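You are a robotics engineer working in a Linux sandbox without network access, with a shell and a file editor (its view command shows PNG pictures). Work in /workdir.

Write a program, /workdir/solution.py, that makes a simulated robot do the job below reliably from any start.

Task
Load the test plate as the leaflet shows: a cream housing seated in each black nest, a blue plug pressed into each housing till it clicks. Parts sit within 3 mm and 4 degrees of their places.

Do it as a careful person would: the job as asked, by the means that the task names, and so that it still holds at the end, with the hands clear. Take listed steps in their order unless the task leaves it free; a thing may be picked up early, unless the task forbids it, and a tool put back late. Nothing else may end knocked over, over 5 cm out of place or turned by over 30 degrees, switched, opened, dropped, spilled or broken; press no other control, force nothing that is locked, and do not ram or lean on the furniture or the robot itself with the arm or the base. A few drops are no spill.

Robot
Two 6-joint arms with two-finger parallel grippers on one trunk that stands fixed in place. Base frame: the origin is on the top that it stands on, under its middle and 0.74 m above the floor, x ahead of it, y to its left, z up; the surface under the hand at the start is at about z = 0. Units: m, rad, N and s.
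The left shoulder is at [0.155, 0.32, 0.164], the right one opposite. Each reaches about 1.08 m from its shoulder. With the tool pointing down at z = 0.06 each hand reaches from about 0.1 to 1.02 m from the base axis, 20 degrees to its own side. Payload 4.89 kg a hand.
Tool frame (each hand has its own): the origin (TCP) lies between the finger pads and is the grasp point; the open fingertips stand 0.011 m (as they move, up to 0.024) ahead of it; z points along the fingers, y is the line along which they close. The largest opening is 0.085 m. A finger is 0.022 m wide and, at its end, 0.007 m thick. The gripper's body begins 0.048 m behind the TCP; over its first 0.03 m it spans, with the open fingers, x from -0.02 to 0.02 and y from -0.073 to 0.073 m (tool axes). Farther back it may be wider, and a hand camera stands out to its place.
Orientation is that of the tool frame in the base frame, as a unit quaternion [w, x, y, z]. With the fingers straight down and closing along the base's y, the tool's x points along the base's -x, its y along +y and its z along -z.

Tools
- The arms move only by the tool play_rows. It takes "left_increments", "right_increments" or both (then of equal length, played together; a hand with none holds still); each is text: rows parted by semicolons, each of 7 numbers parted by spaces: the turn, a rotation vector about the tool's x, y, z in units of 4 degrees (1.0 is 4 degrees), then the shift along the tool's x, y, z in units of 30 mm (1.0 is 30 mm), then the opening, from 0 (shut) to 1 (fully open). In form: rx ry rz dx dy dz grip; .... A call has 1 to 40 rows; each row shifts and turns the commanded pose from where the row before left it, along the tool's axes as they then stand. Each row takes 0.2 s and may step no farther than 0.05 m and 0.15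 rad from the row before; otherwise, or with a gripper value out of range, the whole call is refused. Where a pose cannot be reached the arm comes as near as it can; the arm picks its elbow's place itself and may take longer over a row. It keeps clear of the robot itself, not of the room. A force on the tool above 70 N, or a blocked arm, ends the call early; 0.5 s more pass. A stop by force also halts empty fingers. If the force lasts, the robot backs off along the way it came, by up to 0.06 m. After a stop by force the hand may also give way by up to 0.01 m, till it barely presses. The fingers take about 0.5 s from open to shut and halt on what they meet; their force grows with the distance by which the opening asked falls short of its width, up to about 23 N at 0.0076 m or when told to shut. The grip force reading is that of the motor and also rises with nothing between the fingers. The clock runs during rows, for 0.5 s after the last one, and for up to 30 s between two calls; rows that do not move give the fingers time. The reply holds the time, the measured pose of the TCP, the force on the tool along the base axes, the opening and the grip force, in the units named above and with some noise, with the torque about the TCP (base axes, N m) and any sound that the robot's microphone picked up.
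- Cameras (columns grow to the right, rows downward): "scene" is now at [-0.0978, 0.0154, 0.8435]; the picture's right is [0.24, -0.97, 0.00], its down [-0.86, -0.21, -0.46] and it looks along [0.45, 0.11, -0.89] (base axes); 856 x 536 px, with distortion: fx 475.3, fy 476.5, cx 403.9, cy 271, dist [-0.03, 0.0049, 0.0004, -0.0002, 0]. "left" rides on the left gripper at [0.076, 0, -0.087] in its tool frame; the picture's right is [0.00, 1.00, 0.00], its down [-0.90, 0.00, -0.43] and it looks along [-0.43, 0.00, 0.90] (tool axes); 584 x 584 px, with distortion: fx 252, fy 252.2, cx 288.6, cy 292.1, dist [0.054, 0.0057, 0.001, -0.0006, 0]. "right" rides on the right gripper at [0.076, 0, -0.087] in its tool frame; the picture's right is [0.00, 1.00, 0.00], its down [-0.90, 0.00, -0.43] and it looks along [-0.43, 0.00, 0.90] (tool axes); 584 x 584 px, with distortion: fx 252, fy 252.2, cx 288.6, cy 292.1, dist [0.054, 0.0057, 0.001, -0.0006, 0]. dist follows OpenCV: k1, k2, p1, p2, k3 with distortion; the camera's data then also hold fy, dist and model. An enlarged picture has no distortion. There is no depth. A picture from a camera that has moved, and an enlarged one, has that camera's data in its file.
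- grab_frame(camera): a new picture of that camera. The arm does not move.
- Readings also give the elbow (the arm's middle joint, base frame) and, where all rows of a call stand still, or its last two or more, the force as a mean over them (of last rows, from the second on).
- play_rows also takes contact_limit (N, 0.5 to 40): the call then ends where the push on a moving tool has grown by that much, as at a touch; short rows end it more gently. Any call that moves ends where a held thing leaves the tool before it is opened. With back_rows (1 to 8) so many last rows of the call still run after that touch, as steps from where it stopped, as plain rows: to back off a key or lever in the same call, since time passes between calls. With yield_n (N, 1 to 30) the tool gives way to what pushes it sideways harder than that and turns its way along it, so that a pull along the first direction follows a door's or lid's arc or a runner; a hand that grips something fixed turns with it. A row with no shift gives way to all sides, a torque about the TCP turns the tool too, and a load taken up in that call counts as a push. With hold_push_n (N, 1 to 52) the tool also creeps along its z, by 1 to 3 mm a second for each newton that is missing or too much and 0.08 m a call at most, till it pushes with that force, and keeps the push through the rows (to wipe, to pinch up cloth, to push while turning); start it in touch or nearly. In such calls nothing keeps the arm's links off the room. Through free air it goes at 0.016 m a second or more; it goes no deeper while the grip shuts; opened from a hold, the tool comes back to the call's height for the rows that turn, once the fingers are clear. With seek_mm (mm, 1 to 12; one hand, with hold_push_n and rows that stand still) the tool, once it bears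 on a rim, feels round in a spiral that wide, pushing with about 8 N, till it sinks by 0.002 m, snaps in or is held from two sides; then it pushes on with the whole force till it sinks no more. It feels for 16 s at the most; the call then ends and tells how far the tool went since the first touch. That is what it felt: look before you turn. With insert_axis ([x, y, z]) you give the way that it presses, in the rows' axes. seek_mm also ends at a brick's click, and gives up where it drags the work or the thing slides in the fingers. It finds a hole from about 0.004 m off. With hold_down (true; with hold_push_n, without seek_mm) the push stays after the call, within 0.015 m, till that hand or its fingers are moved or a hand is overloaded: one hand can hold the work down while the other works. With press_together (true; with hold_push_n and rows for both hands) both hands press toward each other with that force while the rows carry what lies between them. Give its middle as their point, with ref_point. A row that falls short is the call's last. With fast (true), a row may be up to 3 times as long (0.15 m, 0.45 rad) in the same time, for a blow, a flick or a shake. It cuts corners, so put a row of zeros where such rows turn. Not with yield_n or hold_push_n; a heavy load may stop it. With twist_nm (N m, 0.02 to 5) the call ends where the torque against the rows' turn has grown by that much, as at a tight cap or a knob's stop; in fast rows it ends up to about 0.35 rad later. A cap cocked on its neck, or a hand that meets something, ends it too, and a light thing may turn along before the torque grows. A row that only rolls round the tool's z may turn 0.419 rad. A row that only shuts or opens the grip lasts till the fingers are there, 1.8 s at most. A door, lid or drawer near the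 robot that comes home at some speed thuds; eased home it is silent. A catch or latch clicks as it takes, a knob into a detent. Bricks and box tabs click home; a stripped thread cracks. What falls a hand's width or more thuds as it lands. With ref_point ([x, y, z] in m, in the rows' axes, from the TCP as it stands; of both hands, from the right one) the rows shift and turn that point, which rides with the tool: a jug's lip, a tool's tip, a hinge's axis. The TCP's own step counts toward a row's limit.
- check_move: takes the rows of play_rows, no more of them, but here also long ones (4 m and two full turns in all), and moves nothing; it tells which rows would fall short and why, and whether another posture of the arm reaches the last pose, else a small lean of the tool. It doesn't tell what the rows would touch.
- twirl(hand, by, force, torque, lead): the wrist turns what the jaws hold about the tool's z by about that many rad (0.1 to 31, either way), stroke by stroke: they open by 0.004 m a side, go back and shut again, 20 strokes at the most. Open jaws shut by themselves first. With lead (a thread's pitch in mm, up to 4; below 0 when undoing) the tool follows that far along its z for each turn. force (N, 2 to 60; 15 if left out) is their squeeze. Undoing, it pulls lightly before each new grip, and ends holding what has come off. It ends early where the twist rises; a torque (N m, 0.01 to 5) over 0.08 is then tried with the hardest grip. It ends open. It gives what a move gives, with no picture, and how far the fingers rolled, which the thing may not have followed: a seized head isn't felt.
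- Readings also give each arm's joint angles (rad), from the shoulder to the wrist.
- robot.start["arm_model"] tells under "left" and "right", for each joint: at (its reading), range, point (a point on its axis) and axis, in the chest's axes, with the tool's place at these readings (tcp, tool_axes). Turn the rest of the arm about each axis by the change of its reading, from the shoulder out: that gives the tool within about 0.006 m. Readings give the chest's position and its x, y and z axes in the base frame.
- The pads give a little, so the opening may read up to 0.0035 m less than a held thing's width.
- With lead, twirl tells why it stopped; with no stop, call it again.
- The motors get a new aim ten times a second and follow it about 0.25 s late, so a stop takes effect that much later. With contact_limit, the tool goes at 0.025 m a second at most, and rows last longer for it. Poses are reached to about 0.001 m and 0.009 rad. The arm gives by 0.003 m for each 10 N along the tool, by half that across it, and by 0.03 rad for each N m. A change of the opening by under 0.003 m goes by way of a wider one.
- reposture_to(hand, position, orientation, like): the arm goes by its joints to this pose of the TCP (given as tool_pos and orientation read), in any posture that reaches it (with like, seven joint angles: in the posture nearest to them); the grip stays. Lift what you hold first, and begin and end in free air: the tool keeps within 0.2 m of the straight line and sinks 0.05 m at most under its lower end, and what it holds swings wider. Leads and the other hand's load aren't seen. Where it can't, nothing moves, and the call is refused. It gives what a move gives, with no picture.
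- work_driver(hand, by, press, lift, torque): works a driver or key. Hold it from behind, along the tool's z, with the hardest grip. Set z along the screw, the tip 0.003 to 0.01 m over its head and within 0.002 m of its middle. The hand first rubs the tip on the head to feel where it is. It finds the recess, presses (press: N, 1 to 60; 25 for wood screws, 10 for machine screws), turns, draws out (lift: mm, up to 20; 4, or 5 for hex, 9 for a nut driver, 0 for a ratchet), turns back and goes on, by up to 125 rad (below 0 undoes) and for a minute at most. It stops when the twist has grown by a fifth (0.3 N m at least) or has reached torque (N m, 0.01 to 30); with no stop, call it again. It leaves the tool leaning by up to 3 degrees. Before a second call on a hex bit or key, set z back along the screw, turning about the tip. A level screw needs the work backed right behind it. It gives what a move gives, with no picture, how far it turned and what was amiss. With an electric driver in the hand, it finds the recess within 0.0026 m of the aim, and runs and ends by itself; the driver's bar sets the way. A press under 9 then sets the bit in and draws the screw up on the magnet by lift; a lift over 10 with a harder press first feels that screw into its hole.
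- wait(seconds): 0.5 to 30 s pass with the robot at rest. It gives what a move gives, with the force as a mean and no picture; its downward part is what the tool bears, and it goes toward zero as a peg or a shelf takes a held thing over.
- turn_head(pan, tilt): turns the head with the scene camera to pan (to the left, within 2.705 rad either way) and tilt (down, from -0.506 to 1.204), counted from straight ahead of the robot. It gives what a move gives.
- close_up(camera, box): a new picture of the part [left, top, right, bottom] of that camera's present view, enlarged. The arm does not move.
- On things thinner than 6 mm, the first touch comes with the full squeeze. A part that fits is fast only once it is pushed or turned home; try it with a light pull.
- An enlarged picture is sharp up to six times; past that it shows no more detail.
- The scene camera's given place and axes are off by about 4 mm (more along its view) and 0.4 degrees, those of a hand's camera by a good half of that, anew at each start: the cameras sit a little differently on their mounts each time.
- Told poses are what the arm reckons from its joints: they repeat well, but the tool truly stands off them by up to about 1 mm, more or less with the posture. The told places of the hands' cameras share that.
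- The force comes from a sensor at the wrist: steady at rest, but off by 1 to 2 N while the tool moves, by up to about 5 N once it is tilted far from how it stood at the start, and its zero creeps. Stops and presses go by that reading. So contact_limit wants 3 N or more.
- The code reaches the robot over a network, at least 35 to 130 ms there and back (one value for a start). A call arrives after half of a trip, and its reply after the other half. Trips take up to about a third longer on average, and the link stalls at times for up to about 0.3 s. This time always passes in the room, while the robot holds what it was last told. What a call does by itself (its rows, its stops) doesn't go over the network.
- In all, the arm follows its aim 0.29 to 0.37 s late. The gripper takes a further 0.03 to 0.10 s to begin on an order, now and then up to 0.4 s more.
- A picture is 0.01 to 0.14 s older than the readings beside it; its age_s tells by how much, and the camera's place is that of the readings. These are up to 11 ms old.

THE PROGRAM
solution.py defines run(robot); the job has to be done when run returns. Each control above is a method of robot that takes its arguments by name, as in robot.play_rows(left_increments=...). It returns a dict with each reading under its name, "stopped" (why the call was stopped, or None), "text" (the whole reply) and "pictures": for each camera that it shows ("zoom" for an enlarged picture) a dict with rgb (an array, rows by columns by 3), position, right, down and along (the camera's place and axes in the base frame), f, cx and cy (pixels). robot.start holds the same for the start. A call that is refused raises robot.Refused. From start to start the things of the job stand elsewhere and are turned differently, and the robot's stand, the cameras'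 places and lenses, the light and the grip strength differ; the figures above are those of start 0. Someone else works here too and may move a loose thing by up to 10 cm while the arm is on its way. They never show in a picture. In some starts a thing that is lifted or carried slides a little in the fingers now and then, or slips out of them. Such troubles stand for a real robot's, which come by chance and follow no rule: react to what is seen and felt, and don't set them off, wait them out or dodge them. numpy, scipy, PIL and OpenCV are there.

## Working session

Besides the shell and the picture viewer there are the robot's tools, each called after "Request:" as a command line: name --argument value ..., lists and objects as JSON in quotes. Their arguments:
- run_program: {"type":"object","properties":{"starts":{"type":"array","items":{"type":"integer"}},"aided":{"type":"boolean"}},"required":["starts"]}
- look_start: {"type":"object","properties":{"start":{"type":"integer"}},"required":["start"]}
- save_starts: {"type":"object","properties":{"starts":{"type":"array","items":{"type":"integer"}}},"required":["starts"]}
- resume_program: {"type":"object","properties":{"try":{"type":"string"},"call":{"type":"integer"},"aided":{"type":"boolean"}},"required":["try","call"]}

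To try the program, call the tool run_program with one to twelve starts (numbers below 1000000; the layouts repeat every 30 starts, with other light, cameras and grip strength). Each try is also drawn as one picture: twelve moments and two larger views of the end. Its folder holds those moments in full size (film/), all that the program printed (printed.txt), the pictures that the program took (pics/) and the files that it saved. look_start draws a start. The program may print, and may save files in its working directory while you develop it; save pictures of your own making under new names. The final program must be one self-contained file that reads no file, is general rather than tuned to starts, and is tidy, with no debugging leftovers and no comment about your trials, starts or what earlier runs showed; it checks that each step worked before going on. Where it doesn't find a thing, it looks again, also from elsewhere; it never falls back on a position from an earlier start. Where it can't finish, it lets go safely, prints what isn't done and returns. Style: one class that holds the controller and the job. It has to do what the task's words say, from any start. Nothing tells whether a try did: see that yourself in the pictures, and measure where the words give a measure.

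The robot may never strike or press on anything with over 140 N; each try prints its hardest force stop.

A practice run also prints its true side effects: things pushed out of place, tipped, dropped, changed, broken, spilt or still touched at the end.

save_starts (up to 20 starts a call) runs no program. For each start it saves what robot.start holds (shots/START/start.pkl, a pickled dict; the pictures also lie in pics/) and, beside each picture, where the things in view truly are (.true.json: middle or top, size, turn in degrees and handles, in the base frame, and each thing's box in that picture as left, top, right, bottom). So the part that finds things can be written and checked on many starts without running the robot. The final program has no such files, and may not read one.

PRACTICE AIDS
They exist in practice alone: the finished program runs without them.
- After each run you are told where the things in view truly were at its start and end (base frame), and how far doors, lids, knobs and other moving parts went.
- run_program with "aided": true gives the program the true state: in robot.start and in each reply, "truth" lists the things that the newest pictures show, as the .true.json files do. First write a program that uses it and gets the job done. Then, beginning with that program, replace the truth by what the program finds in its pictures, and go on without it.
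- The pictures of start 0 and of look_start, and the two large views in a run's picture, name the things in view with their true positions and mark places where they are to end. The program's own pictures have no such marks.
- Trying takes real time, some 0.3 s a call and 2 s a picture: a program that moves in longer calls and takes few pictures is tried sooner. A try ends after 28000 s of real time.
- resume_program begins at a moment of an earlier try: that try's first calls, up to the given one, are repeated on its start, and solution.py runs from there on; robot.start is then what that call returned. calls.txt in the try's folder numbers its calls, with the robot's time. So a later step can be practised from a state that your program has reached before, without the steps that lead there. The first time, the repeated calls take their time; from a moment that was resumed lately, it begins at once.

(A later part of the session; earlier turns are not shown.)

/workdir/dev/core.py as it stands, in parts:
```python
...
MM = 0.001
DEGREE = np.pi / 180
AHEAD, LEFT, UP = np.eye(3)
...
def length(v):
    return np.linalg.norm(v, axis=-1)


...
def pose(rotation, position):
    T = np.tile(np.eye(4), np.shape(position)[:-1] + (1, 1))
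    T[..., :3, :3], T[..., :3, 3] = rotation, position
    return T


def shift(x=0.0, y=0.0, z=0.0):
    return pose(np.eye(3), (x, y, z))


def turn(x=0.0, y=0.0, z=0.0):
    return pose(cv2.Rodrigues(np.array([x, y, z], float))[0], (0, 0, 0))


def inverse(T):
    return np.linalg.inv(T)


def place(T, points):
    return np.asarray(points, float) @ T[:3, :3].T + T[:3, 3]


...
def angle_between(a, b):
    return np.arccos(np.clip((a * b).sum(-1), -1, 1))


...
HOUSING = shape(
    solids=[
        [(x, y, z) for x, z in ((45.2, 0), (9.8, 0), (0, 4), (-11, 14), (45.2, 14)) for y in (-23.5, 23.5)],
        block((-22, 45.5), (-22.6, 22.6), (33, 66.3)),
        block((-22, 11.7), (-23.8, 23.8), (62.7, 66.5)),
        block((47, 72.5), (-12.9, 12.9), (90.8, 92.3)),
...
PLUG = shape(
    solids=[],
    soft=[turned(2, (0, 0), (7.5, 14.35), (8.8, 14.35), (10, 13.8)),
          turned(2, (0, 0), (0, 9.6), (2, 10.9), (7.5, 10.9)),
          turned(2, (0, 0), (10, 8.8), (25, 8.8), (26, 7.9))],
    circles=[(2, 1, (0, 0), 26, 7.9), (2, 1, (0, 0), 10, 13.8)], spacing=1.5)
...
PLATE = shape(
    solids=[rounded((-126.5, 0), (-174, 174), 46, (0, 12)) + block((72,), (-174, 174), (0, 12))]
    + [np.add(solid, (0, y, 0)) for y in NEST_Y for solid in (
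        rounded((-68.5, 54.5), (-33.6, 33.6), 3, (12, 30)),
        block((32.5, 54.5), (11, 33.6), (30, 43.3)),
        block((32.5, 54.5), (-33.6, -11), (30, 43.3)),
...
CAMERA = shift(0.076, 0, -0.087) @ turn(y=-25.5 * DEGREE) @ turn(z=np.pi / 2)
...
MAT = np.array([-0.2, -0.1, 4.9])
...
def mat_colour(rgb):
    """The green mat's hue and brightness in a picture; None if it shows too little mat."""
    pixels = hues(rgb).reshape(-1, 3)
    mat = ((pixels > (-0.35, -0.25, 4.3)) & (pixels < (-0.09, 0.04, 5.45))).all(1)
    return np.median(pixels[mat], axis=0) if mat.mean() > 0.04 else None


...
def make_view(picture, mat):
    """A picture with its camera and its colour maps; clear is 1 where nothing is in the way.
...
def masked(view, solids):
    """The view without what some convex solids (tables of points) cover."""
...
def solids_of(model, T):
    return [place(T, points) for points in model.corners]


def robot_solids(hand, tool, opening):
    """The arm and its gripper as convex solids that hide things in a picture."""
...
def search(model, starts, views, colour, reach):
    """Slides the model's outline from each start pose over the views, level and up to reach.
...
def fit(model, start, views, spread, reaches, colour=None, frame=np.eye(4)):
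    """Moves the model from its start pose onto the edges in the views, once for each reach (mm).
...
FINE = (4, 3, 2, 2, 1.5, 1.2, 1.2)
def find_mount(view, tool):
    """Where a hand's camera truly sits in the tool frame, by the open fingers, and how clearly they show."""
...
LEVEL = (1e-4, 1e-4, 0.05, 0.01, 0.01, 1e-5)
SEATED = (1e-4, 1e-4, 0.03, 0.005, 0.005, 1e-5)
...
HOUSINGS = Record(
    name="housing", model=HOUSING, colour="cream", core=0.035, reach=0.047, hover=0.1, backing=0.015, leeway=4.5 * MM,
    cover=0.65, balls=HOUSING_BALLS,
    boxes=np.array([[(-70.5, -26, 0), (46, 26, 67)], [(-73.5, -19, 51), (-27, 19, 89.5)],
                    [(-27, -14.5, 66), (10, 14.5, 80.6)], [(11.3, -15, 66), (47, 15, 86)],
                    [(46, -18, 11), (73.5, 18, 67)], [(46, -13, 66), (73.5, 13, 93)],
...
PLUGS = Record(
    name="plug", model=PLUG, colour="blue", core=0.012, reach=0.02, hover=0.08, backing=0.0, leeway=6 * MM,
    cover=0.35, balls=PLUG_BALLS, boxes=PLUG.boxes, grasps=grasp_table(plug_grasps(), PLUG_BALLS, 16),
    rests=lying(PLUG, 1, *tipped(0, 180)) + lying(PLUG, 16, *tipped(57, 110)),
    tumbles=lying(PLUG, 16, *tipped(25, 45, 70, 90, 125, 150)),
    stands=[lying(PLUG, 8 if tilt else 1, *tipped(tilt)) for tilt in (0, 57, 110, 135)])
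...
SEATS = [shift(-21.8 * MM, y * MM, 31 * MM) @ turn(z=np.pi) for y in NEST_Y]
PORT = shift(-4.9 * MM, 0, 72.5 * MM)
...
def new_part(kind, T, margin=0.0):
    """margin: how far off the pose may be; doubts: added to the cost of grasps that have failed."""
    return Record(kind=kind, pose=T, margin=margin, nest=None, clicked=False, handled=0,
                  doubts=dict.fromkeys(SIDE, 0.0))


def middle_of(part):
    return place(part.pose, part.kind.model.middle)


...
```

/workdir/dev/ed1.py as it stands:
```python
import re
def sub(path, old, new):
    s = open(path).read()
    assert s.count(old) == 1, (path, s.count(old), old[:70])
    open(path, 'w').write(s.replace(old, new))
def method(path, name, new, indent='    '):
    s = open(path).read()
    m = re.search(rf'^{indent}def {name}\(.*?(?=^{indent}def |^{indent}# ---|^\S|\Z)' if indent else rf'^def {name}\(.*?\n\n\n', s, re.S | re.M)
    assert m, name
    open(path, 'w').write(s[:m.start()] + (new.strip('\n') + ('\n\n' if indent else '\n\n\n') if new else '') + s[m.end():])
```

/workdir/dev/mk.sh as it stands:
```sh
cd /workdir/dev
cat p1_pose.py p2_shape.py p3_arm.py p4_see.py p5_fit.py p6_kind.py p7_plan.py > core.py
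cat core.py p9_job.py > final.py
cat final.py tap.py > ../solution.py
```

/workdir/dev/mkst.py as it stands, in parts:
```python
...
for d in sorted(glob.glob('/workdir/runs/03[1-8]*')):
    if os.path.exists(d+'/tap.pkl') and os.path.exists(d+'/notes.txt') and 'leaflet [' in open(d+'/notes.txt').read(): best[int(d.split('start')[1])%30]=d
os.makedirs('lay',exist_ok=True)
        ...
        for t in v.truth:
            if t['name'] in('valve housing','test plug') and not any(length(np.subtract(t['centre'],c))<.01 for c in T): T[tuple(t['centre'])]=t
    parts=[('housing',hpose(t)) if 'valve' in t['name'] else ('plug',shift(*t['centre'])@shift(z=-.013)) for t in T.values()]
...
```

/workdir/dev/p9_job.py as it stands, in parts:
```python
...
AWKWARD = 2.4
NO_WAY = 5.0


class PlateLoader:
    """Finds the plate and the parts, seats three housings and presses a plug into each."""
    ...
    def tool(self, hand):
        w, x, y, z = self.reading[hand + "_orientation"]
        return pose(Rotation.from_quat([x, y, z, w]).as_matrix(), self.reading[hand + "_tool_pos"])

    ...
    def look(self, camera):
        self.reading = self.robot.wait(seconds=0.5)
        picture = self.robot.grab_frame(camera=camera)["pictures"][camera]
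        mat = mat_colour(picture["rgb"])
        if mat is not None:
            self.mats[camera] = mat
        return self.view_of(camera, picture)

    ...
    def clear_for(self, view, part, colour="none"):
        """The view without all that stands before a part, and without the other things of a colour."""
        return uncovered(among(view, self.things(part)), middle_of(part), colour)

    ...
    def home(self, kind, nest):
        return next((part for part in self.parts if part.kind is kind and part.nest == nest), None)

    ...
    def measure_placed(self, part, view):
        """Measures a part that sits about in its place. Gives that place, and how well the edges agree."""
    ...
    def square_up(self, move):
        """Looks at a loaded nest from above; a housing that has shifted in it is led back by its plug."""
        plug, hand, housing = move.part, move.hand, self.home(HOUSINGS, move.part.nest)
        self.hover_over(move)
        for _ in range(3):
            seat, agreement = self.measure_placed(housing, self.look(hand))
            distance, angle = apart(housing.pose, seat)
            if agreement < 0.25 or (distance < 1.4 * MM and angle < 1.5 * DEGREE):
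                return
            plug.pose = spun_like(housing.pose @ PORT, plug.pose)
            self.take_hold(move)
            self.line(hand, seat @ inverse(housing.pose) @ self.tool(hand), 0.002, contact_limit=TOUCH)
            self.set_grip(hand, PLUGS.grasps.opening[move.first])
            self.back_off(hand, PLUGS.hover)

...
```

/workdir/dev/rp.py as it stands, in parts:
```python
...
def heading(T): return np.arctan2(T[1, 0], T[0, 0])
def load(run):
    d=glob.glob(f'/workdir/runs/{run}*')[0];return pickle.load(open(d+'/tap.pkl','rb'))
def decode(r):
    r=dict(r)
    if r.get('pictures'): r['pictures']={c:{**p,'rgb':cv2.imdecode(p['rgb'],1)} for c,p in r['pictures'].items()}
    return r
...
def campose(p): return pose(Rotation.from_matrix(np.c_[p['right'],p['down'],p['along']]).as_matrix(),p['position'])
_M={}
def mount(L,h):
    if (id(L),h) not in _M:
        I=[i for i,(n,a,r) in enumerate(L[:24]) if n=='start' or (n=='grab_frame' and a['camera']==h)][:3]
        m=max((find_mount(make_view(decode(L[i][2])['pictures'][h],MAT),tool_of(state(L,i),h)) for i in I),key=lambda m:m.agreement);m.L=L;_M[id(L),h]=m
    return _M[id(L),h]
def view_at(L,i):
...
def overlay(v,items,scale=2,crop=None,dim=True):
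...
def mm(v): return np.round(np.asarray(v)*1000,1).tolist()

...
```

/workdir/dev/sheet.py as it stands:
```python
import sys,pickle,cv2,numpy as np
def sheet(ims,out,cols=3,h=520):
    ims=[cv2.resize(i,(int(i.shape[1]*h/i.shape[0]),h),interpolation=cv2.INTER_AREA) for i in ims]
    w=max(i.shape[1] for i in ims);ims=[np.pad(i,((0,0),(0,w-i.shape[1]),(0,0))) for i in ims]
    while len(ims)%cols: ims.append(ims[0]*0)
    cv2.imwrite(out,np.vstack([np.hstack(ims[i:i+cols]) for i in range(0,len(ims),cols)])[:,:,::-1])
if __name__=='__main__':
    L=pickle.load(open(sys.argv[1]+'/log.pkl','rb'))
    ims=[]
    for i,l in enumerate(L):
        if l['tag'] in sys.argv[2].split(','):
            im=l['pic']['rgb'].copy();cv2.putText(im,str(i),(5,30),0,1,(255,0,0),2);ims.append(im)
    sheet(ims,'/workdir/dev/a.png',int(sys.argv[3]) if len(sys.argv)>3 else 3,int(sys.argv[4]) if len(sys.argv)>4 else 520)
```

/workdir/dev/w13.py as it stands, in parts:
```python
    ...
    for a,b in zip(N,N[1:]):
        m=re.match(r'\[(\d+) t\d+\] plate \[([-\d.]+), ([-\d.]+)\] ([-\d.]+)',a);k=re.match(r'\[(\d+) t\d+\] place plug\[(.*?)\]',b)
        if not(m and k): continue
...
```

```bash
cd /workdir/dev && cat ib2.py | head -40; cat > w22.py <<'EOF'
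exec(open('rp.py').read())
import json
from PIL import Image
D='/workdir/runs/040_start130/pics/'
def pic(n): return {**json.load(open(D+n+'.json')),'rgb':np.array(Image.open(D+n+'.png').convert('RGB'))}
def toolof(p): return campose(p)@inverse(CAMERA)
ms=[find_mount(make_view(pic(n),MAT),toolof(pic(n))) for n in('000_right','019_right','023_right','027_right')]
print([(mm(CAMERA[:3,3]-m.eye),round(m.agreement,2)) for m in ms]);m=max(ms,key=lambda m:m.agreement)
ims=[]
for n,nest,tx in(('172_right',0,336),('175_right',1,334),('178_right',2,None),('186_right',2,335)):
    p=pic(n);v=make_view(p,mat_colour(p['rgb']));T=toolof(p);v.eye=place(T,m.eye);v=masked(v,robot_solids('right',T,.045));v.rgb=p['rgb']
    j=PlateLoader(Record(start={}));j.plate=shift(.3545,.115);j.fixtures=[None];j.scenery=[(u,'') for u in solids_of(PLATE,j.plate)[4::4]]
    for k in range(3):
        h=new_part(HOUSINGS,j.plate@SEATS[k]);h.nest=k;q=new_part(PLUGS,h.pose@PORT);q.nest=k;j.parts+=[h,q]
    h=j.home(HOUSINGS,nest);aim,a=j.measure_placed(h,v)
    print(n,'plate',mm(j.plate[:2,3]),round(heading(j.plate)/DEGREE,2),'housing',mm(middle_of(h)),'true',tx,'off',mm((inverse(aim)@h.pose)[:2,3]),round(a,2),mm(T[:3,3]),np.round(T[:3,2],2))
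    ims.append(overlay(v,[(PLATE,j.plate,(255,0,0)),(HOUSING,h.pose,(0,0,255))],2)[:800])
cv2.imwrite('a.png',np.hstack(ims[:1])[...,::-1])
EOF
python w22.py
```

```text
import pickle,sys,numpy as np
o=sum((pickle.load(open(f'ib_{sys.argv[1]}{k}.pkl','rb')) for k in (0,1)),[]);R=np.array([r[2] for r in o]);h=np.hypot(R[...,0],R[...,1])
print(len(o),'mean',h.mean(0).round(2),'>2:',(h>2).sum(0),'>3:',(h>3).sum(0),'tilt',abs(R[...,3]).mean(0).round(2),'agree',R[...,4].mean(0).round(2),R[...,4].min(0).round(2))
for (n,i,r),hh in zip(o,h):
    if hh.max()>2.4 or r[:,4].min()<.6 or np.ptp(hh)>1: print(n,i,*[np.round(x,1) for x in r])
[([-1.2, -1.1, 2.6], np.float64(0.76)), ([-1.2, -1.2, 2.2], np.float64(0.71)), ([-1.1, -1.1, 2.5], np.float64(0.77)), ([-1.1, -1.1, 3.0], np.float64(0.76))]
172_right plate [356.3, 115.5] -0.11 housing [336.3, 225.6, 83.2] true 336 off [-1.6, -0.0] 0.44 [343.7, 226.6, 220.8] [ 0.  0. -1.]
175_right plate [356.5, 115.4] -0.13 housing [334.9, 115.5, 83.2] true 334 off [-0.2, -0.0] 0.45 [339.6, 116.5, 221.1] [-0. -0. -1.]
178_right plate [356.5, 114.7] -0.11 housing [333.6, 3.4, 83.2] true None off [0.9, 1.3] 0.46 [340.8, 4.1, 220.7] [ 0. -0. -1.]
186_right plate [356.7, 115.0] -0.06 housing [335.0, 4.3, 83.2] true 335 off [-0.2, 0.7] 0.45 [339.4, 4.7, 220.5] [-0.  0. -1.]
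```

View /workdir/dev/a.png

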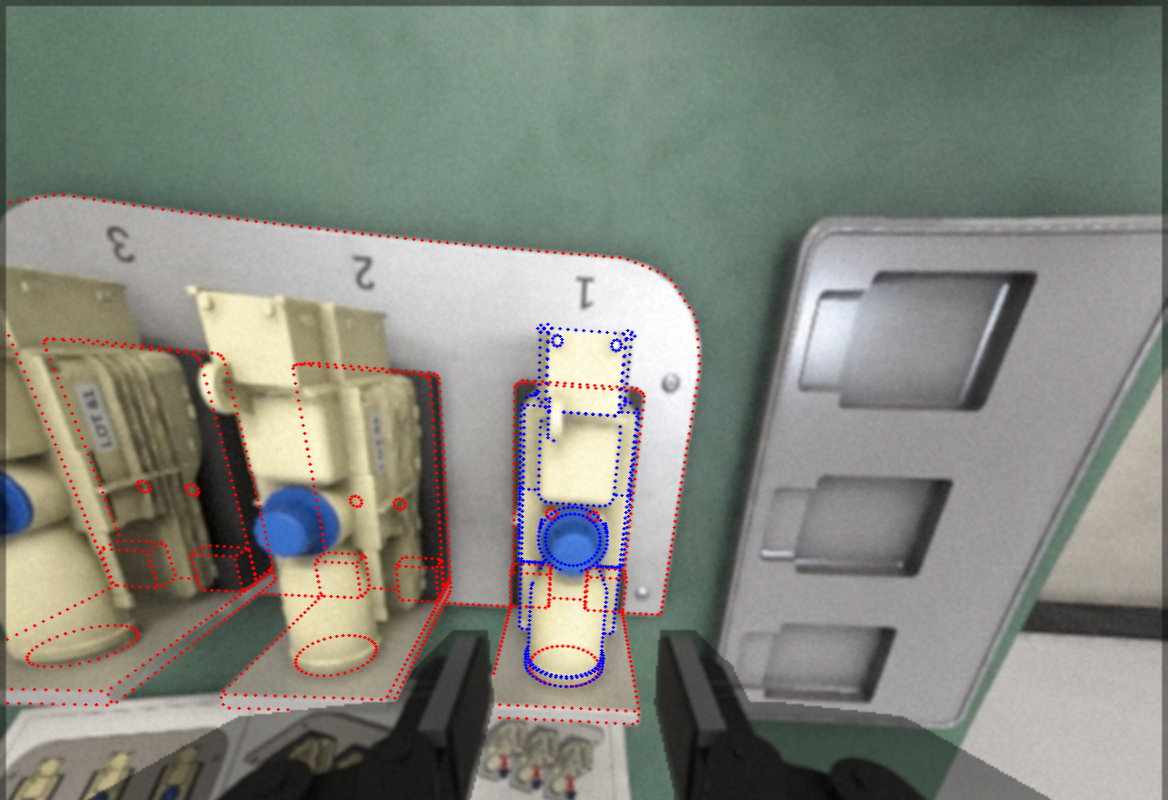

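```bash
cd /workdir/dev && cat > rb.py <<'EOF'
# collect views of seated housings after a plug press (aided runs)
exec(open('rp.py').read())
import os,re
out=[]
for d in sorted(glob.glob('/workdir/runs/03[1-9]*'))[int(sys.argv[1])::2]:
    if not os.path.exists(d+'/tap.pkl'): continue
    N=open(d+'/notes.txt').read().split('\n');L=pickle.load(open(d+'/tap.pkl','rb'))
    if L[0][2]['t']>1: continue
    P=[l for l in N if 'leaflet [' in l]
    if not P: continue
    px,py=map(float,re.search(r'plate \[([-\d.]+), ([-\d.]+)',P[-1]).groups())
    plate=shift(*(np.array([min((304.55,354.55),key=lambda v:abs(v-px)),round((py-15)/50)*50+15])*MM))
    I=[int(l.split()[0][1:]) for l in N if ' place plug' in l or 'INSPECT' in l]
    for i in I:
        while L[i][0]!='grab_frame': i-=1
        try: v=view_at(L,i)
        except Exception as e: print(d,i,e);continue
        H=[t for t in v.truth if t['name']=='valve housing' and abs(t['centre'][2]-.083)<.002];Q=[t for t in v.truth if t['name']=='test plug' and abs(t['centre'][2]-.116)<.003]
        if not H: continue
        aimpt=v.tool[:3,3]+v.tool[:3,2]*.1;t=min(H,key=lambda t:length(np.subtract(t['centre'],aimpt)[:2]))
        pic=L[i][2]['pictures'][v.cam]
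        out.append(dict(run=d[14:],i=i,pic=pic,eye=v.eye,clear=np.packbits(v.clear>.5),tool=v.tool,plate=plate,H=H,Q=Q,t=t,cam=v.cam,mount=mount(L,v.cam).agreement))
    _M.clear()
pickle.dump(out,open(f'rb{sys.argv[1]}.pkl','wb'));print(len(out))
EOF
(timeout 570 python rb.py 0 > a.log 2>&1 &); timeout 570 python rb.py 1; sleep 15; cat a.log
```

```text
99
91
```

```bash
cd /workdir/dev && cat > rb2.py <<'EOF'
exec(open('rp.py').read())
def setup(s):
    p={**s['pic'],'rgb':cv2.imdecode(s['pic']['rgb'],1)};m=mat_colour(p['rgb']);v=make_view(p,MAT if m is None else m);v.eye=s['eye'];v.rgb=p['rgb']
    v.clear=np.unpackbits(s['clear'])[:v.clear.size].reshape(v.clear.shape).astype(np.float32)
    j=PlateLoader(Record(start={}));j.plate=s['plate'];j.fixtures=[None];j.scenery=[(u,'') for u in solids_of(PLATE,j.plate)[4::4]]
    for k in range(3):
        h=new_part(HOUSINGS,j.plate@SEATS[k]);h.nest=k;j.parts.append(h)
        if any(abs(q['centre'][1]-h.pose[1,3])<.01 for q in s['Q']): q=new_part(PLUGS,h.pose@PORT);q.nest=k;j.parts.append(q)
    h=min((p for p in j.parts if p.kind is HOUSINGS),key=lambda h:abs(h.pose[1,3]-s['t']['centre'][1]))
    return j,h,v
def levelled(v,T):
    C=shift(*T[:2,3])@turn(z=heading(T));D=C@inverse(T)
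    return Record(**{**vars(v),'eye':place(D,v.eye),'axes':D[:3,:3]@v.axes}),C
def method(name,s):
    j,h,v=setup(s)
    if name!='now':
        tilt,z=name
        m=masked(v,[pts for p in j.parts for pts in solids_of(p.kind.model,p.pose)])
        T,a=fit(PLATE,j.plate,[m],LEVEL,(6,4,3,2,2,1.5))
        T,a=fit(PLATE,T,[m],(tilt,tilt,.05,.01,.01,z),(3,2,2,1.5,1.5,1.2))
        v,j.plate=levelled(v,T);j.measure_plate=lambda v:None;extra=(T[2,3]*1000,T[2,0]/DEGREE)
    else: extra=(0,0)
    aim,a=j.measure_placed(h,v)
    rel=place(inverse(j.plate),middle_of(h))[:2];true=(np.array(s['t']['centre'])-s['plate'][:3,3])[:2]
    return [*(rel-true)*1000,a,*extra]
M=eval(sys.argv[2]);S=pickle.load(open(f'rb{sys.argv[1]}.pkl','rb'));R=[]
for s in S:
    try: R.append((s['run'],s['i'],s['cam'],round(angle_between(s['tool'][:3,2],-UP)/DEGREE),round(np.arctan2(-s['tool'][1,0],-s['tool'][0,0])/DEGREE),[method(m,s) for m in M]))
    except RuntimeError as e: print(s['run'],s['i'],e)
pickle.dump(R,open(f'rbr{sys.argv[1]}.pkl','wb'))
EOF
cat > rb3.py <<'EOF'
import pickle,numpy as np
R=sum((pickle.load(open(f'rbr{k}.pkl','rb')) for k in (0,1)),[]);A=np.array([r[5] for r in R]);np.set_printoptions(precision=2,suppress=True,linewidth=150)
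print(len(A));print('mean x',A[...,0].mean(0),'y',A[...,1].mean(0));print('std x',A[...,0].std(0),'y',A[...,1].std(0));print('max x',abs(A[...,0]-A[...,0].mean(0)).max(0),'y',abs(A[...,1]).max(0),'agree',A[...,2].mean(0));print('z',A[...,3].mean(0),A[...,3].std(0),'pitch',A[...,4].mean(0),A[...,4].std(0))
yaw=np.array([r[4] for r in R])
for lo,hi in((0,30),(30,75),(75,125),(125,181)):
    m=(abs(yaw)>=lo)&(abs(yaw)<hi)
    if m.any(): print(lo,hi,m.sum(),'x',A[m,:,0].mean(0),A[m,:,0].std(0))
EOF
M="['now',(1e-4,.003),(.005,.003),(.02,.01)]"; (timeout 560 python rb2.py 0 "$M" > a.log 2>&1 &); timeout 560 python rb2.py 1 "$M"; sleep 25; cat a.log; python rb3.py
```

```text
190
mean x [-0.72 -0.8  -0.81 -0.9 ] y [-0.05 -0.04 -0.08 -0.16]
std x [0.6  0.66 0.61 0.69] y [0.47 0.48 0.42 0.37]
max x [3.11 4.05 3.35 3.17] y [1.39 1.48 1.25 1.41] agree [0.49 0.49 0.49 0.49]
z [ 0.   -0.19 -0.15 -0.18] [0.   0.65 0.61 0.66] pitch [ 0.    0.    0.01 -0.03] [0.   0.   0.11 0.25]
0 30 126 x [-0.85 -0.84 -0.93 -1.14] [0.45 0.46 0.44 0.48]
30 75 1 x [-0.7  -0.97 -1.14 -1.3 ] [0. 0. 0. 0.]
125 181 63 x [-0.47 -0.7  -0.56 -0.42] [0.75 0.92 0.81 0.8 ]
```

```bash
cd /workdir/dev && ls -lt --time-style=full-iso *.py | sed -n 1,60p | awk '{print $7,$9}' | cut -c1-8,19- | tr '\n' ' '; echo; grep -n "21\.8\|21\.5\|SEATS = " e*.py old/*.py old/v35/*.py | cut -c1-170; for f in w10.py w11.py w12.py; do echo "## $f"; cut -c1-220 $f | head -24; done
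```

```text
09:36:55 rb3.py 09:36:55 rb2.py 09:33:29 rb.py 09:32:41 w22.py 09:11:10 final.py 09:11:10 core.py 09:11:10 tap.py 09:11:10 p9_job.py 09:11:10 e50.py 09:09:49 w21.py 08:59:57 sb2.py 08:58:47 w20.py 08:57:14 w19.py 08:25:54 e49.py 08:23:04 rp.py 08:23:04 w18.py 08:23:04 dry.py 08:23:04 e48.py 08:22:45 p7_plan.py 08:22:45 e47.py 08:21:52 e46.py 08:20:32 w17.py 08:12:09 w16.py 08:12:09 push.py 08:06:18 w15.py 08:06:18 e45.py 07:37:40 e44.py 07:16:38 e43.py 07:09:24 mkst.py 07:07:16 w14.py 06:18:43 e42.py 06:15:53 w13.py 06:15:53 p5_fit.py 06:15:53 e41.py 06:15:02 w12.py 06:14:51 p3_arm.py 06:14:51 p6_kind.py 06:14:51 e40.py 06:02:35 ib.py 06:00:02 ib2.py 05:59:13 w11.py 05:58:02 w10.py 05:56:49 w9.py 05:50:36 probe_play.py 05:48:53 w8.py 05:48:13 w7.py 05:46:40 w6.py 05:44:04 w5.py 05:39:50 rs.py 05:39:16 w4.py 05:09:16 e31.py 05:08:58 p4_see.py 05:08:58 p1_pose.py 05:08:58 e30.py 05:08:07 lint.py 05:07:39 w3.py 05:07:13 w2.py 05:06:58 w1.py 05:06:13 u6.py 04:43:14 e25.py 
e40.py:2:sub('p6_kind.py','shift(-19.5 * MM, y * MM, 31 * MM)','shift(-21.8 * MM, y * MM, 31 * MM)')
old/f_a.py:973:SEATS = [shift(-21.8 * MM, y * MM, 31 * MM) @ turn(z=np.pi) for y in NEST_Y]
old/f_b.py:973:SEATS = [shift(-21.8 * MM, y * MM, 31 * MM) @ turn(z=np.pi) for y in NEST_Y]
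old/f_c.py:973:SEATS = [shift(-21.8 * MM, y * MM, 31 * MM) @ turn(z=np.pi) for y in NEST_Y]
old/final_033.py:971:SEATS = [shift(-19.5 * MM, y * MM, 31 * MM) @ turn(z=np.pi) for y in NEST_Y]
old/final_037.py:973:SEATS = [shift(-21.8 * MM, y * MM, 31 * MM) @ turn(z=np.pi) for y in NEST_Y]
old/final_040.py:973:SEATS = [shift(-21.8 * MM, y * MM, 31 * MM) @ turn(z=np.pi) for y in NEST_Y]
old/p6_kind.py:101:SEATS = [shift(-19.5 * MM, y * MM, 31 * MM) @ turn(z=np.pi) for y in NEST_Y]
old/sol_034.py:971:SEATS = [shift(-19.5 * MM, y * MM, 31 * MM) @ turn(z=np.pi) for y in NEST_Y]
old/v35/p6_kind.py:102:SEATS = [shift(-19.5 * MM, y * MM, 31 * MM) @ turn(z=np.pi) for y in NEST_Y]
## w10.py
exec(open('rp.py').read())
import re
rows=[]
for d in sorted(glob.glob('/workdir/runs/03[1-4]*')):
    L=pickle.load(open(d+'/tap.pkl','rb'));N=open(d+'/notes.txt').read().split('\n')
    for a,b in zip(N,N[1:]):
        m=re.match(r'\[(\d+) t\d+\] plate \[([-\d.]+), ([-\d.]+)\] ([-\d.]+)',a);n=re.match(r'\[(\d+) t\d+\] place (\w+)\[(.*?)\] y([-\d.]+) .*err\[(.*?)\] y([-\d.]+)',b)
        if not(m and n): continue
        i=int(m[1]);P=np.array([float(m[2]),float(m[3])]);Pt=np.round((P-(5,15))/50)*50+(5,15)
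        err=np.array(eval(n[5]));est=np.array(eval(n[3]))
        while L[i][0]!='grab_frame': i-=1
        pic=L[i][2]['pictures'][L[i][1]['camera']];s=unit(est/1000-np.array(pic['position']))
        nxt=L[i+1][0] if i+1<len(L) else ''
        if abs(err).max()<4: rows.append([n[2]=='plug',L[i][1]['camera']=='left',nxt=='close_up',*s[:2],*(P-Pt),*err[:2],wrap((float(n[4])-float(n[6]))*DEGREE)/DEGREE,*(est[:2]-err[:2]-Pt)])
R=np.array(rows,float);np.save('rel.npy',R)
def show(t,k):
    r=R[k]
    if len(r)>3: print(f'{t:34s} n={len(r):3d} plate {r[:,5:7].mean(0).round(2)} sd {r[:,5:7].std(0).round(2)} err {r[:,7:9].mean(0).round(2)} plate-err {(r[:,5:7]-r[:,7:9]).mean(0).round(2)} sd {(r[:,5:7]-r[:,7:9]).std(
for nm,k in (('housing after seat',(R[:,0]==0)&(R[:,2]==0)),('housing before plug',(R[:,0]==0)&(R[:,2]==1)),('plug',R[:,0]==1)):
    show(nm,k)
    show('  look +x',k&(R[:,3]>0.15));show('  look -x',k&(R[:,3]<-0.15));show('  look +y',k&(R[:,4]>0.2));show('  look -y',k&(R[:,4]<-0.2))
    show('  left',k&(R[:,1]==1));show('  right',k&(R[:,1]==0))
## w11.py
exec(open('rp.py').read())
import re
rows=[]
for d in sorted(glob.glob('/workdir/runs/03[1-4]*')):
    L=pickle.load(open(d+'/tap.pkl','rb'));N=open(d+'/notes.txt').read().split('\n')
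    for a,b in zip(N,N[1:]):
        m=re.match(r'\[(\d+) t\d+\] place housing\[(.*?)\] y([-\d.]+) .*err\[(.*?)\]',a);n=re.match(r'\[(\d+) t\d+\] held plug\[(.*?)\] y([-\d.]+) t([\d.]+) .*err\[(.*?)\] y\S+ t(\d+) ([\d.]+)',b)
        if not(m and n): continue
        i=int(n[1]);pic=L[i][2]['pictures']['zoom'];est=np.array(eval(n[2]));s=unit(est/1000-np.array(pic['position']))
        err=np.array(eval(n[5]));rows.append((d[14:],i,round(np.degrees(np.arcsin(-s[2]))),round(err@s,1),round(length((err-np.array(eval(m[4])))[:2]),1),float(n[4]),int(n[6]),float(n[7])))
rows.sort(key=lambda r:r[2])
for r in rows:
    if r[2]<40 or r[4]>1.7 or r[7]<.75: print(*r)
A=np.array([r[2:] for r in rows]);print(len(A),A[A[:,0]>=40].mean(0).round(2),A[A[:,0]>=40].std(0).round(2))
L=load('034_start104');v=view_at(L,261);t=[t for t in v.truth if 'test plug' in t['name'] and t['centre'][2]>.15][0]
Tt=shift(*t['centre'])@shift(z=-.013);Te=shift(.2833,.2569,.1689-.013)
cv2.imwrite('a.png',np.hstack([overlay(v,[(PLUG,T,(255,0,0))],3,place(Tt,PLUG.points)) for T in (Tt,Te)])[...,::-1])
## w12.py
exec(open('rp.py').read())
import time
j=job_of('034_start110_21')
hand='left';balls=gripper_balls(WIDEST)
print(j.joints(hand).round(2))
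for s in (-0.8,-1.6,0.6):
  for g in parkings(hand,j.joints(hand)[0],j.room()):
    obstacles=j.room()+[floor(0.025)]+j.other_arm(hand,balls)
    t=time.time();w=route(hand,j.joints(hand),g,lambda q:clearance(hand,q,balls,obstacles),-1.5,j.random)
    print(g.round(2),None if w is None else len(w),round(time.time()-t,1),clearance(hand,[j.joints(hand),g],balls,obstacles).round(4))
  break
m=j.choose_move();print(m.hand,{h:p.round(2) for h,p in m.postures.items()})
```

```bash
cd /workdir/dev && for f in w5.py w6.py w7.py w8.py w9.py probe_play.py e40.py; do echo "## $f"; cut -c1-240 $f | head -22; done; ls -lt /workdir/*.png /workdir/dev/*.png | head; ls /workdir
```

```text
## w5.py
exec(open('rp.py').read())
import collections
def why(j,part,hand):
    kind=part.kind;G=kind.grasps;T=part.pose;tools=T@G.tool
    lean=angle_between(tools[:,:3,2],-UP)
    obs=j.room(part);names=['trunk']*4+['plate','leaflet','walls']+[p.kind.name+str(mm(middle_of(p)[:2])) for p in j.parts if p is not part]
    sw=free_swings(hand,j.joints(hand)[0],obs+obstacles_of([part]))
    print(hand,'swing',round(j.joints(hand)[0],2),np.round(sw,2))
    out=[]
    for k in np.flatnonzero(lean<75*DEGREE):
        q=solve(hand,tools[k])[0]
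        if not ((q>JOINT_LOW)&(q<JOINT_HIGH)).all(): continue
        res=[]
        for nm,TT,balls in (('shut',tools[k],G.shut[k]),('open',tools[k],G.open[k]),('back',tools[k]@shift(z=-kind.hover/3),G.open[k]),('hover',tools[k]@shift(z=-kind.hover),G.open[k])):
            qq=solve(hand,TT)[0]
            res.append((clearance(hand,qq,balls,[])[0],nm,'self'))
            for n,o in zip(names+['floor'],obs+[floor(0)]):
                g=clearance(hand,qq,balls,[o])[0]
                if g<res[0][0] : 
                    gb=room_gaps(place(TT,balls[:,:3]),balls[:,3],[o])
                    res.append((g,nm,n+(f'/ball{gb.argmin()-len(gb)}' if abs(gb.min()-g)<1e-4 else '/arm')))
        res.sort()
## w6.py
exec(open('w5.py').read().split('for name,pt in')[0])
j=job_of('034_start108_112');part=min(j.parts,key=lambda p:length(middle_of(p)[:2]-(0.32,0.32)))
for hand in SIDE: why(j,part,hand)
print([ (p.kind.name,mm(middle_of(p)),p.nest,p.handled) for p in j.parts])
best,h=j.next_housing(0);print(best.cost,[mm(middle_of(p)) for p in h])
for r,st in enumerate(part.kind.stands):
    F=j.free_stands(part,st);M=j.moves_now(part,F);print(r,len(F),len(M),[ (m.hand,round(m.cost,2),m.first) for m in M[:4]])
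print(j.plan_setting_down(part))
j=job_of('034_start110_21')
print({h:np.round(j.joints(h),2) for h in SIDE})
m=j.choose_move();print(m.hand,{h:np.round(q,2) for h,q in m.postures.items()})
obs=j.room();print(free_swings('left',j.joints('left')[0],obs))
balls=gripper_balls(WIDEST)
for q in sweep(j.joints('left'),m.postures['left'],0.15):
    print(np.round(q,2),[round(1000*clearance('left',q,balls,[o])[0]) for o in obs],round(1000*clearance('left',q,balls,j.other_arm('left',balls))[0]))
## w7.py
exec(open('rp.py').read())
L=load('034_start104')
for i in (263,264,265): print(i,[l[:500] for l in L[i][2]['text'].split('\n') if not l.startswith(('left','right','chest','head','t:','truth','  ','{'))][:6])
ims=[]
for i in range(257,len(L)):
    if L[i][0] in ('grab_frame','close_up'):
        v=view_at(L,i);ims.append(v.rgb)
        print(i,[(t['name'][-7:],mm(t['centre']),t['yaw'],t['tilt']) for t in v.truth if ('housing' in t['name'] or 'test plug' in t['name']) and t['centre'][1]<0.3])
sheet(ims,'a.png',3,584)
## w8.py
import pickle,glob,numpy as np
for d in sorted(glob.glob('/workdir/runs/03[1-4]*')):
    L=pickle.load(open(d+'/tap.pkl','rb'))
    last={};plate=None
    for n,a,r in L:
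        tr=r.get('truth') or [];tr=tr.get('things',[]) if isinstance(tr,dict) else tr
        for t in tr:
            if 'plate' in t['name']: plate=np.array(t['centre'])
    py=[l for l in open(d+'/notes.txt') if ' plate [' in l]
    P=np.median([[float(v) for v in l.split('plate [')[1].split(']')[0].split(',')[:2]] for l in py],0)
    P=np.round((P-(5,15))/50)*50+(5,15)
    for n,a,r in L:
        tr=r.get('truth') or [];tr=tr.get('things',[]) if isinstance(tr,dict) else tr
        for t in tr:
            if 'housing' in t['name'] and abs(t['centre'][2]-0.083)<0.002:
                c=np.array(t['centre'][:2])*1000-P+(20,0);k=round(c[1]/110);c[1]-=110*k
                last[k]=(round(c[0]),round(c[1]),round((t['yaw'])%360-180))
    if any(np.hypot(x,y)>1.9 or abs(a)>1 for x,y,a in last.values()): print(d[14:],P,last)
## w9.py
import cv2,numpy as np
im=cv2.imread('/workdir/runs/035_start114/pics/139_zoom.png');print(im.shape)
g=cv2.cvtColor(im,cv2.COLOR_BGR2GRAY).astype(np.float32);s=im.shape[0]/700
from scipy import ndimage
def line(a,b):
    a,b=np.array(a)*s,np.array(b)*s;n=np.array([b[1]-a[1],a[0]-b[0]]);n/=np.linalg.norm(n);P=[]
    for t in np.linspace(0,1,40):
        p=a+(b-a)*t;o=np.arange(-6,6.01,.1);q=p+o[:,None]*n
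        v=ndimage.map_coordinates(g,q[:,::-1].T,order=3);P.append(q[v.argmin()])
    vx,vy,x,y=cv2.fitLine(np.float32(P),cv2.DIST_HUBER,0,.01,.01).ravel();return np.cross([x,y,1],[x+vx,y+vy,1])
top=line((90,160),(640,168));bot=line((160,483),(540,487));lef=line((65,180),(72,410));rig=line((654,190),(638,415))
C=[np.cross(a,b) for a,b in ((top,lef),(top,rig),(bot,rig),(bot,lef))];C=np.float32([c[:2]/c[2] for c in C])
k=5;W,Hh=348,198.5
H=cv2.getPerspectiveTransform(C,np.float32([(0,0),(W,0),(W,Hh),(0,Hh)])*k+20)
R=cv2.warpPerspective(im,H,(int(W*k+40),int(Hh*k+40)),flags=cv2.INTER_CUBIC)
G=cv2.cvtColor(R,cv2.COLOR_BGR2GRAY).astype(float)
for yc in (110,0,-110):
    c=int((174-yc)*k+20);p=G[:,c-25:c+25].mean(1)
    m=[i for i in range(3,len(p)-3) if p[i]==p[i-3:i+4].min() and p[max(i-10,0):i+11].max()-p[i]>15]
    print(yc,[round(72-(i-20)/k,1) for i in m])
    b=(R[...,0].astype(int)-R[...,2]>30);b[:,:c-120]=0;b[:,c+120:]=0;ys,xs=np.nonzero(b);print(' plug',round(72-((ys.min()+ys.max())/2-20)/k,2),round(174-((xs.min()+xs.max())/2-20)/k,2),np.ptp(ys)/k,np.ptp(xs)/k)
cv2.imwrite('a.png',R)
## probe_play.py


def run(robot):
    j = PlateLoader(robot)
    hand = min(SIDE, key=lambda h: j.tool(h)[2, 3])
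    j.grip[hand] = 0
    def truth():
        r = robot.grab_frame(camera=hand)
        tr = r['truth']; tr = tr.get('things', []) if isinstance(tr, dict) else tr
        return [(np.round(np.array(t['centre']) * 1000).tolist(), t['yaw'], t['tilt']) for t in tr if 'housing' in t['name'] and t['centre'][2] > 0.075]
    def say(tag):
        j.reading = robot.wait(seconds=0.7)
        print(tag, np.round((j.tool(hand) - T0)[:3, 3] * 1000, 1).tolist(), j.reading[hand + '_ft_force'], truth())
    j.line(hand, shift(z=0.0012) @ j.tool(hand))
    T0 = j.tool(hand)
    say('start')
    for d in ((1, 0), (-1, 0), (0, 1), (0, -1)):
        for s in (1, 2, 3, 4, 5):
            j.line(hand, shift(d[0] * s * MM, d[1] * s * MM) @ T0); say(f'{d} {s}')
            if length(j.reading[hand + '_ft_force'][:2]) > 9: break
        j.line(hand, T0)
    j.set_grip(hand, 0.078)
## e40.py
exec(open('ed1.py').read())
sub('p6_kind.py','shift(-19.5 * MM, y * MM, 31 * MM)','shift(-21.8 * MM, y * MM, 31 * MM)')
sub('p9_job.py','''        self.ease(shift(z=0.04) @ seat @ shift(x=6 * MM))
        for x, y in ((0.5, 0), (0.5, 0), (2, 0), (0.5, 1.5), (0.5, -1.5), (-0.7, 0)):
            aim = seat @ shift(x * MM, y * MM)
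            self.ease(shift(z=0.016) @ aim @ shift(x=1.5 * MM))
''','''        self.ease(shift(z=0.04) @ seat @ shift(x=4 * MM))
        for x, y in ((0, 0), (-1, 0), (-1, 1.4), (-1, -1.4), (1, 0), (-2, 0)):
            aim = seat @ shift(x * MM, y * MM)
            self.ease(shift(z=0.016) @ aim)
''')
sub('p9_job.py','''        return masked(view, [points for hand in SIDE
                             for points in robot_solids(hand, self.tool(hand), self.opening(hand))])
''','''        solids = [points for hand in SIDE for points in robot_solids(hand, self.tool(hand), self.opening(hand))]
        return masked(view, [points for points in solids if not self.held or length(points - view.eye).min() < 0.16])
''')
sub('p9_job.py','''        """A picture as a view without the robot; a hand's camera is placed by the sight of its own fingers."""
''','''        """A picture as a view without the robot, unless that is far behind a held part.

        A hand's camera is placed by the sight of its own fingers.
        """
''')
-rw-r--r-- 1 agent agent 1206242 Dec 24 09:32 /workdir/dev/a.png
-rw-r--r-- 1 agent agent 1208332 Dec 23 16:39 /workdir/dev/fit_h.png
-rw-r--r-- 1 agent agent  715065 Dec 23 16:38 /workdir/dev/fit_g.png
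-rw-r--r-- 1 agent agent 1401934 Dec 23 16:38 /workdir/dev/fit_p.png
-rw-r--r-- 1 agent agent  953206 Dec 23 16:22 /workdir/dev/b.png
-rw-r--r-- 1 agent agent 4288998 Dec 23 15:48 /workdir/dev/m4.png
-rw-r--r-- 1 agent agent 4326251 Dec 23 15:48 /workdir/dev/m3.png
-rw-r--r-- 1 agent agent 4252247 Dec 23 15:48 /workdir/dev/m2.png
-rw-r--r-- 1 agent agent 3818819 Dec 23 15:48 /workdir/dev/m1.png
-rw-r--r-- 1 agent agent 4257667 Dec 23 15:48 /workdir/dev/m0.png
dev
pics
runs
shots
solution.py
start0ls: cannot access '/workdir/*.png': No such file or directory
```

```bash
cd /workdir/dev && cat > w23.py <<'EOF'
import glob,re,numpy as np,collections
A=[];B=[]
for d in sorted(glob.glob('/workdir/runs/03[689]*')):
    N=open(d+'/notes.txt').read().split('\n');seen={}
    for k,l in enumerate(N):
        m=re.search(r'place housing\[(.*?)\] .*err\[(.*?)\]',l)
        if not m: continue
        t=np.array(eval(m[1]))-eval(m[2]);x=(t[0]-32.75+25)%50-25
        if 'stop' in N[k-2] and 'plate' in N[k-3]: A.append(round(x,1))
        elif 'stop' in N[k-2] or 'ran' in N[k-2]: print(d[14:],*[s[:90] for s in N[k-5:k+1]],sep='\n   ')
print(sorted(A),np.mean(A),np.std(A))
EOF
python w23.py; grep -rl "start \[" /workdir/runs/03[45]*/printed.txt /workdir/runs/*resume*/printed.txt 2>/dev/null; ls /workdir/runs | grep -v "^0[0-9][0-9]_start[0-9]*$"; cat /workdir/runs/035*/printed.txt | cut -c1-150 | head -30
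```

```text
039_start108
   [134 t423] plate [353.6, 115.4] -0.2 [0.74]
   [137 t432]   stop left [-0.0, -0.5, 11.4] [0.5, -0.3, -1.6] [] ['contact_limit']
   [140 t435] held housing[333.1, 225.5, 92.7] y179.4 t1.2 | err[0.1, -0.5, -1.3] y180.0 t1 0
   [142 t443]   stop left [0.7, 0.1, 2.7] [0.6, 0.9, 1.3] [] ['contact_limit']
   [146 t448] plate [353.4, 115.2] -0.13 [0.62]
   [146 t448] place housing[332.6, 225.7, 83.2] y179.9 t0.0 | err[-1.4, -0.3, 0.2] y-180.0 t0
039_start112
   [97 t308] plate [304.6, 365.7] -0.17 [0.75]
   [100 t318]   stop left [-0.0, 0.1, 7.9] [-0.5, 0.0, -1.7] [] ['contact_limit']
   [103 t320] held housing[282.1, 365.3, 93.4] y180.0 t2.7 | err[0.1, 0.3, -1.6] y-180.0 t2 0
   [105 t328]   stop left [0.2, -0.0, 3.2] [0.0, 0.5, -0.6] [] ['contact_limit']
   [109 t332] plate [304.8, 365.2] -0.11 [0.7]
   [109 t332] place housing[282.9, 365.8, 83.2] y179.7 t0.0 | err[-1.1, -0.2, 0.2] y180.0 t0 
[np.float64(-0.8), np.float64(0.2), np.float64(0.2), np.float64(0.2), np.float64(0.2), np.float64(0.2), np.float64(0.2), np.float64(0.2), np.float64(0.2), np.float64(0.2), np.float64(0.2), np.float64(0.2), np.float64(0.2), np.float64(0.2), np.float64(0.2), np.float64(0.2), np.float64(0.2), np.float64(0.2), np.float64(1.2), np.float64(1.2), np.float64(1.2), np.float64(1.2), np.float64(1.2), np.float64(1.2), np.float64(1.2), np.float64(2.2)] 0.5076923076923076 0.6056929133855239
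/workdir/runs/035_start114/printed.txt
start [0.0, 0.0, 0.0] [0.4, 0.2, -1.3] [([334.0, 176.0, 84.0], -180.0, 0)]
(1, 0) 1 [1.1, 0.5, 0.5] [-0.3, -0.6, -1.7] [([335.0, 177.0, 84.0], -180.0, 0)]
(1, 0) 2 [1.8, -0.2, 0.1] [-2.6, 0.0, -1.1] [([336.0, 176.0, 84.0], -180.0, 0)]
(1, 0) 3 [1.8, 0.0, 0.0] [-4.1, -1.6, -0.3] [([336.0, 176.0, 84.0], -180.0, 0)]
(1, 0) 4 [1.8, 0.0, 0.0] [-10.2, -1.0, 1.0] [([336.0, 176.0, 84.0], -180.0, 0)]
(-1, 0) 1 [0.7, -0.4, -0.5] [0.6, -0.2, -1.2] [([335.0, 176.0, 83.0], -180.0, 0)]
(-1, 0) 2 [-1.5, -0.1, 0.1] [0.0, 0.2, -1.3] [([333.0, 176.0, 84.0], -180.0, 0)]
(-1, 0) 3 [-2.7, 0.1, 0.0] [3.2, 0.3, -1.9] [([332.0, 176.0, 84.0], 180.0, 0)]
(-1, 0) 4 [-3.1, 0.1, 0.0] [5.8, -0.9, -0.8] [([331.0, 176.0, 84.0], 180.0, 1)]
(-1, 0) 5 [-3.1, -0.1, 0.1] [11.4, 0.8, -2.1] [([331.0, 176.0, 84.0], 180.0, 1)]
(0, 1) 1 [-1.1, 1.0, -0.5] [-1.0, -2.6, -1.2] [([333.0, 177.0, 83.0], -180.0, 0)]
(0, 1) 2 [-0.7, 1.8, 0.5] [-0.5, -4.0, -0.6] [([333.0, 178.0, 84.0], -180.0, 1)]
(0, 1) 3 [0.2, 1.3, 0.6] [-1.5, -6.7, 0.9] [([335.0, 178.0, 84.0], 180.0, 0)]
(0, 1) 4 [-0.1, 2.3, 0.2] [-0.9, -13.2, 3.8] [([334.0, 179.0, 84.0], -180.0, 1)]
(0, -1) 1 [0.2, 0.7, -0.8] [-0.1, -6.1, 3.2] [([335.0, 177.0, 83.0], -180.0, 0)]
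(0, -1) 2 [1.1, -1.5, -0.5] [0.2, 0.5, 0.1] [([335.0, 175.0, 83.0], 180.0, 1)]
(0, -1) 3 [-0.6, -2.8, -0.5] [-0.2, -0.1, -0.6] [([334.0, 173.0, 83.0], 180.0, 0)]
(0, -1) 4 [-0.3, -3.4, 0.1] [-0.7, 2.9, -0.7] [([334.0, 173.0, 84.0], -180.0, 0)]
(0, -1) 5 [0.5, -3.9, 0.5] [-1.0, 5.2, -0.2] [([335.0, 172.0, 84.0], -180.0, 0)]
```

```bash
cd /workdir/dev && cat > rb4.py <<'EOF'
exec(open('rb2.py').read().split('def method(')[0])
S=pickle.load(open(f'rb{sys.argv[1]}.pkl','rb'));R=[]
for s in S:
    j,h,v=setup(s);q=j.home(PLUGS,h.nest);tq=[t for t in s['Q'] if abs(t['centre'][1]-h.pose[1,3])<.01]
    if not q or not tq: continue
    true=(np.array(s['t']['centre'])+np.array(tq[0]['centre'])-(.0049,0,0))[:2]/2-s['plate'][:2,3]
    P=j.plate;out=[]
    for free in (0,1):
        j.plate=P;w=v
        if free:
            m=masked(v,[pts for p in j.parts for pts in solids_of(p.kind.model,p.pose)])
            T,a=fit(PLATE,j.plate,[m],LEVEL,(6,4,3,2,2,1.5));T,a=fit(PLATE,T,[m],(.005,.005,.05,.01,.01,.003),(3,2,2,1.5,1.5,1.2))
            w,j.plate=levelled(v,T);j.measure_plate=lambda v:None
        aim,a=j.measure_placed(h,w);r1=place(inverse(j.plate),middle_of(h))[:2]
        q.pose,b=fit(PLUG,h.pose@PORT,[j.clear_for(w,q,'blue')],SEATED,FINE);r2=place(inverse(j.plate),middle_of(q))[:2]-(.0049,0)
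        out+=[[*(r-true)*1000,c,0,0] for r,c in ((r1,a),(r2,b),((r1+r2)/2,b))]
    R.append((s['run'],s['i'],s['cam'],round(angle_between(s['tool'][:3,2],-UP)/DEGREE),round(np.arctan2(-s['tool'][1,0],-s['tool'][0,0])/DEGREE),out))
pickle.dump(R,open(f'rbr{sys.argv[1]}.pkl','wb'))
EOF
(timeout 560 python rb4.py 0 > a.log 2>&1 &); timeout 560 python rb4.py 1; sleep 20; cat a.log; python rb3.py
```

```text
190
mean x [-0.78 -0.42 -0.6  -0.94 -0.5  -0.72] y [-0.04  0.03 -0.01 -0.08 -0.02 -0.05]
std x [0.59 0.57 0.53 0.64 0.51 0.53] y [0.48 0.47 0.46 0.4  0.39 0.38]
max x [3.12 4.01 3.57 3.44 3.29 2.91] y [1.39 2.57 1.81 1.11 2.31 1.57] agree [0.49 0.54 0.54 0.48 0.54 0.54]
z [0. 0. 0. 0. 0. 0.] [0. 0. 0. 0. 0. 0.] pitch [0. 0. 0. 0. 0. 0.] [0. 0. 0. 0. 0. 0.]
0 30 126 x [-0.91 -0.51 -0.71 -1.03 -0.59 -0.81] [0.45 0.44 0.41 0.44 0.4  0.39]
30 75 1 x [-0.75 -0.25 -0.5  -1.27 -0.78 -1.03] [0. 0. 0. 0. 0. 0.]
125 181 63 x [-0.52 -0.25 -0.39 -0.78 -0.31 -0.54] [0.74 0.73 0.67 0.9  0.65 0.69]
```

```bash
cd /workdir/dev && cat > rb5.py <<'EOF'
import pickle,numpy as np
R=sum((pickle.load(open(f'rbr{k}.pkl','rb')) for k in (0,1)),[])
for r in R:
    A=np.array(r[5])
    if abs(A[0,0]+.75)>.95 or abs(A[1,0]+.45)>.95: print(*r[:5],A[:,0].round(1),A[:2,2].round(2))
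EOF
python rb5.py
```

```text
032_start85 131 right 11 1 [-1.8 -2.  -1.9 -1.7 -1.3 -1.5] [0.47 0.6 ]
033_start100 147 right 0 -179 [ 0.3  0.1  0.2 -0.4 -0.5 -0.4] [0.53 0.47]
033_start78 138 right 1 180 [-1.9 -1.6 -1.8 -2.4 -1.5 -2. ] [0.51 0.52]
033_start94 157 right 1 -180 [ 0.1  0.6  0.4 -1.  -0.1 -0.6] [0.49 0.52]
034_start107 297 left 55 158 [1.9 1.4 1.7 2.5 1.8 2.1] [0.45 0.58]
034_start111 293 right 18 180 [-0.3  0.7  0.2 -1.1  0.3 -0.4] [0.48 0.51]
036_start104 181 right 1 3 [-1.7 -0.9 -1.3 -1.7 -1.1 -1.4] [0.52 0.56]
039_start105 251 right 44 22 [-1.7 -1.9 -1.8 -1.8 -1.8 -1.8] [0.37 0.53]
031_start70 128 left 1 0 [-1.8 -1.5 -1.6 -1.7 -1.4 -1.5] [0.51 0.51]
031_start76 164 right 45 157 [2.3 3.6 3.  1.6 2.8 2.2] [0.46 0.49]
031_start80 152 left 1 1 [-1.4 -1.4 -1.4 -1.5 -1.3 -1.4] [0.52 0.57]
031_start89 120 left 29 180 [ 0.3  0.9  0.6  0.6 -0.3  0.2] [0.45 0.59]
032_start86 117 right 1 0 [-0.1  0.6  0.2 -0.4  0.4 -0. ] [0.51 0.52]
032_start90 107 right 22 180 [ 0.4 -0.2  0.1  0.2 -0.9 -0.4] [0.49 0.51]
032_start92 140 left 1 -1 [-1.8 -1.5 -1.7 -1.8 -1.1 -1.5] [0.48 0.57]
034_start104 269 right 46 159 [ 1.3 -0.4  0.4  1.3 -0.4  0.5] [0.45 0.56]
034_start114 214 right 12 -1 [-1.5 -1.6 -1.5 -1.7 -1.7 -1.7] [0.47 0.53]
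036_start110 170 right 0 -179 [ 0.2 -0.   0.1 -1.2 -0.1 -0.6] [0.48 0.49]
038_start119 137 left 0 0 [-1.8 -1.  -1.4 -1.9 -1.  -1.4] [0.52 0.56]
039_start108 301 left 17 179 [-0.3  0.8  0.2 -0.7  0.3 -0.2] [0.47 0.55]
039_start108 373 left 1 0 [-1.7 -0.6 -1.2 -1.8 -0.8 -1.3] [0.48 0.53]
```

```bash
cd /workdir/dev && cat > e51.py <<'EOF'
exec(open('ed1.py').read())
sub('p9_job.py','''NO_WAY = 5.0
''','''NO_WAY = 5.0
# A hand's camera shows a seated housing this much farther from its upright than it is.
SEEN_SHORT = 0.6 * MM
''')
sub('p9_job.py','''            seat, agreement = self.measure_placed(housing, self.look(hand))
''','''            seat, agreement = self.measure_placed(housing, self.look(hand))
            seat = seat @ shift(x=SEEN_SHORT)
''')
EOF
python e51.py && sh mk.sh && python lint.py | tail -1
```

```text
0 long 0
```

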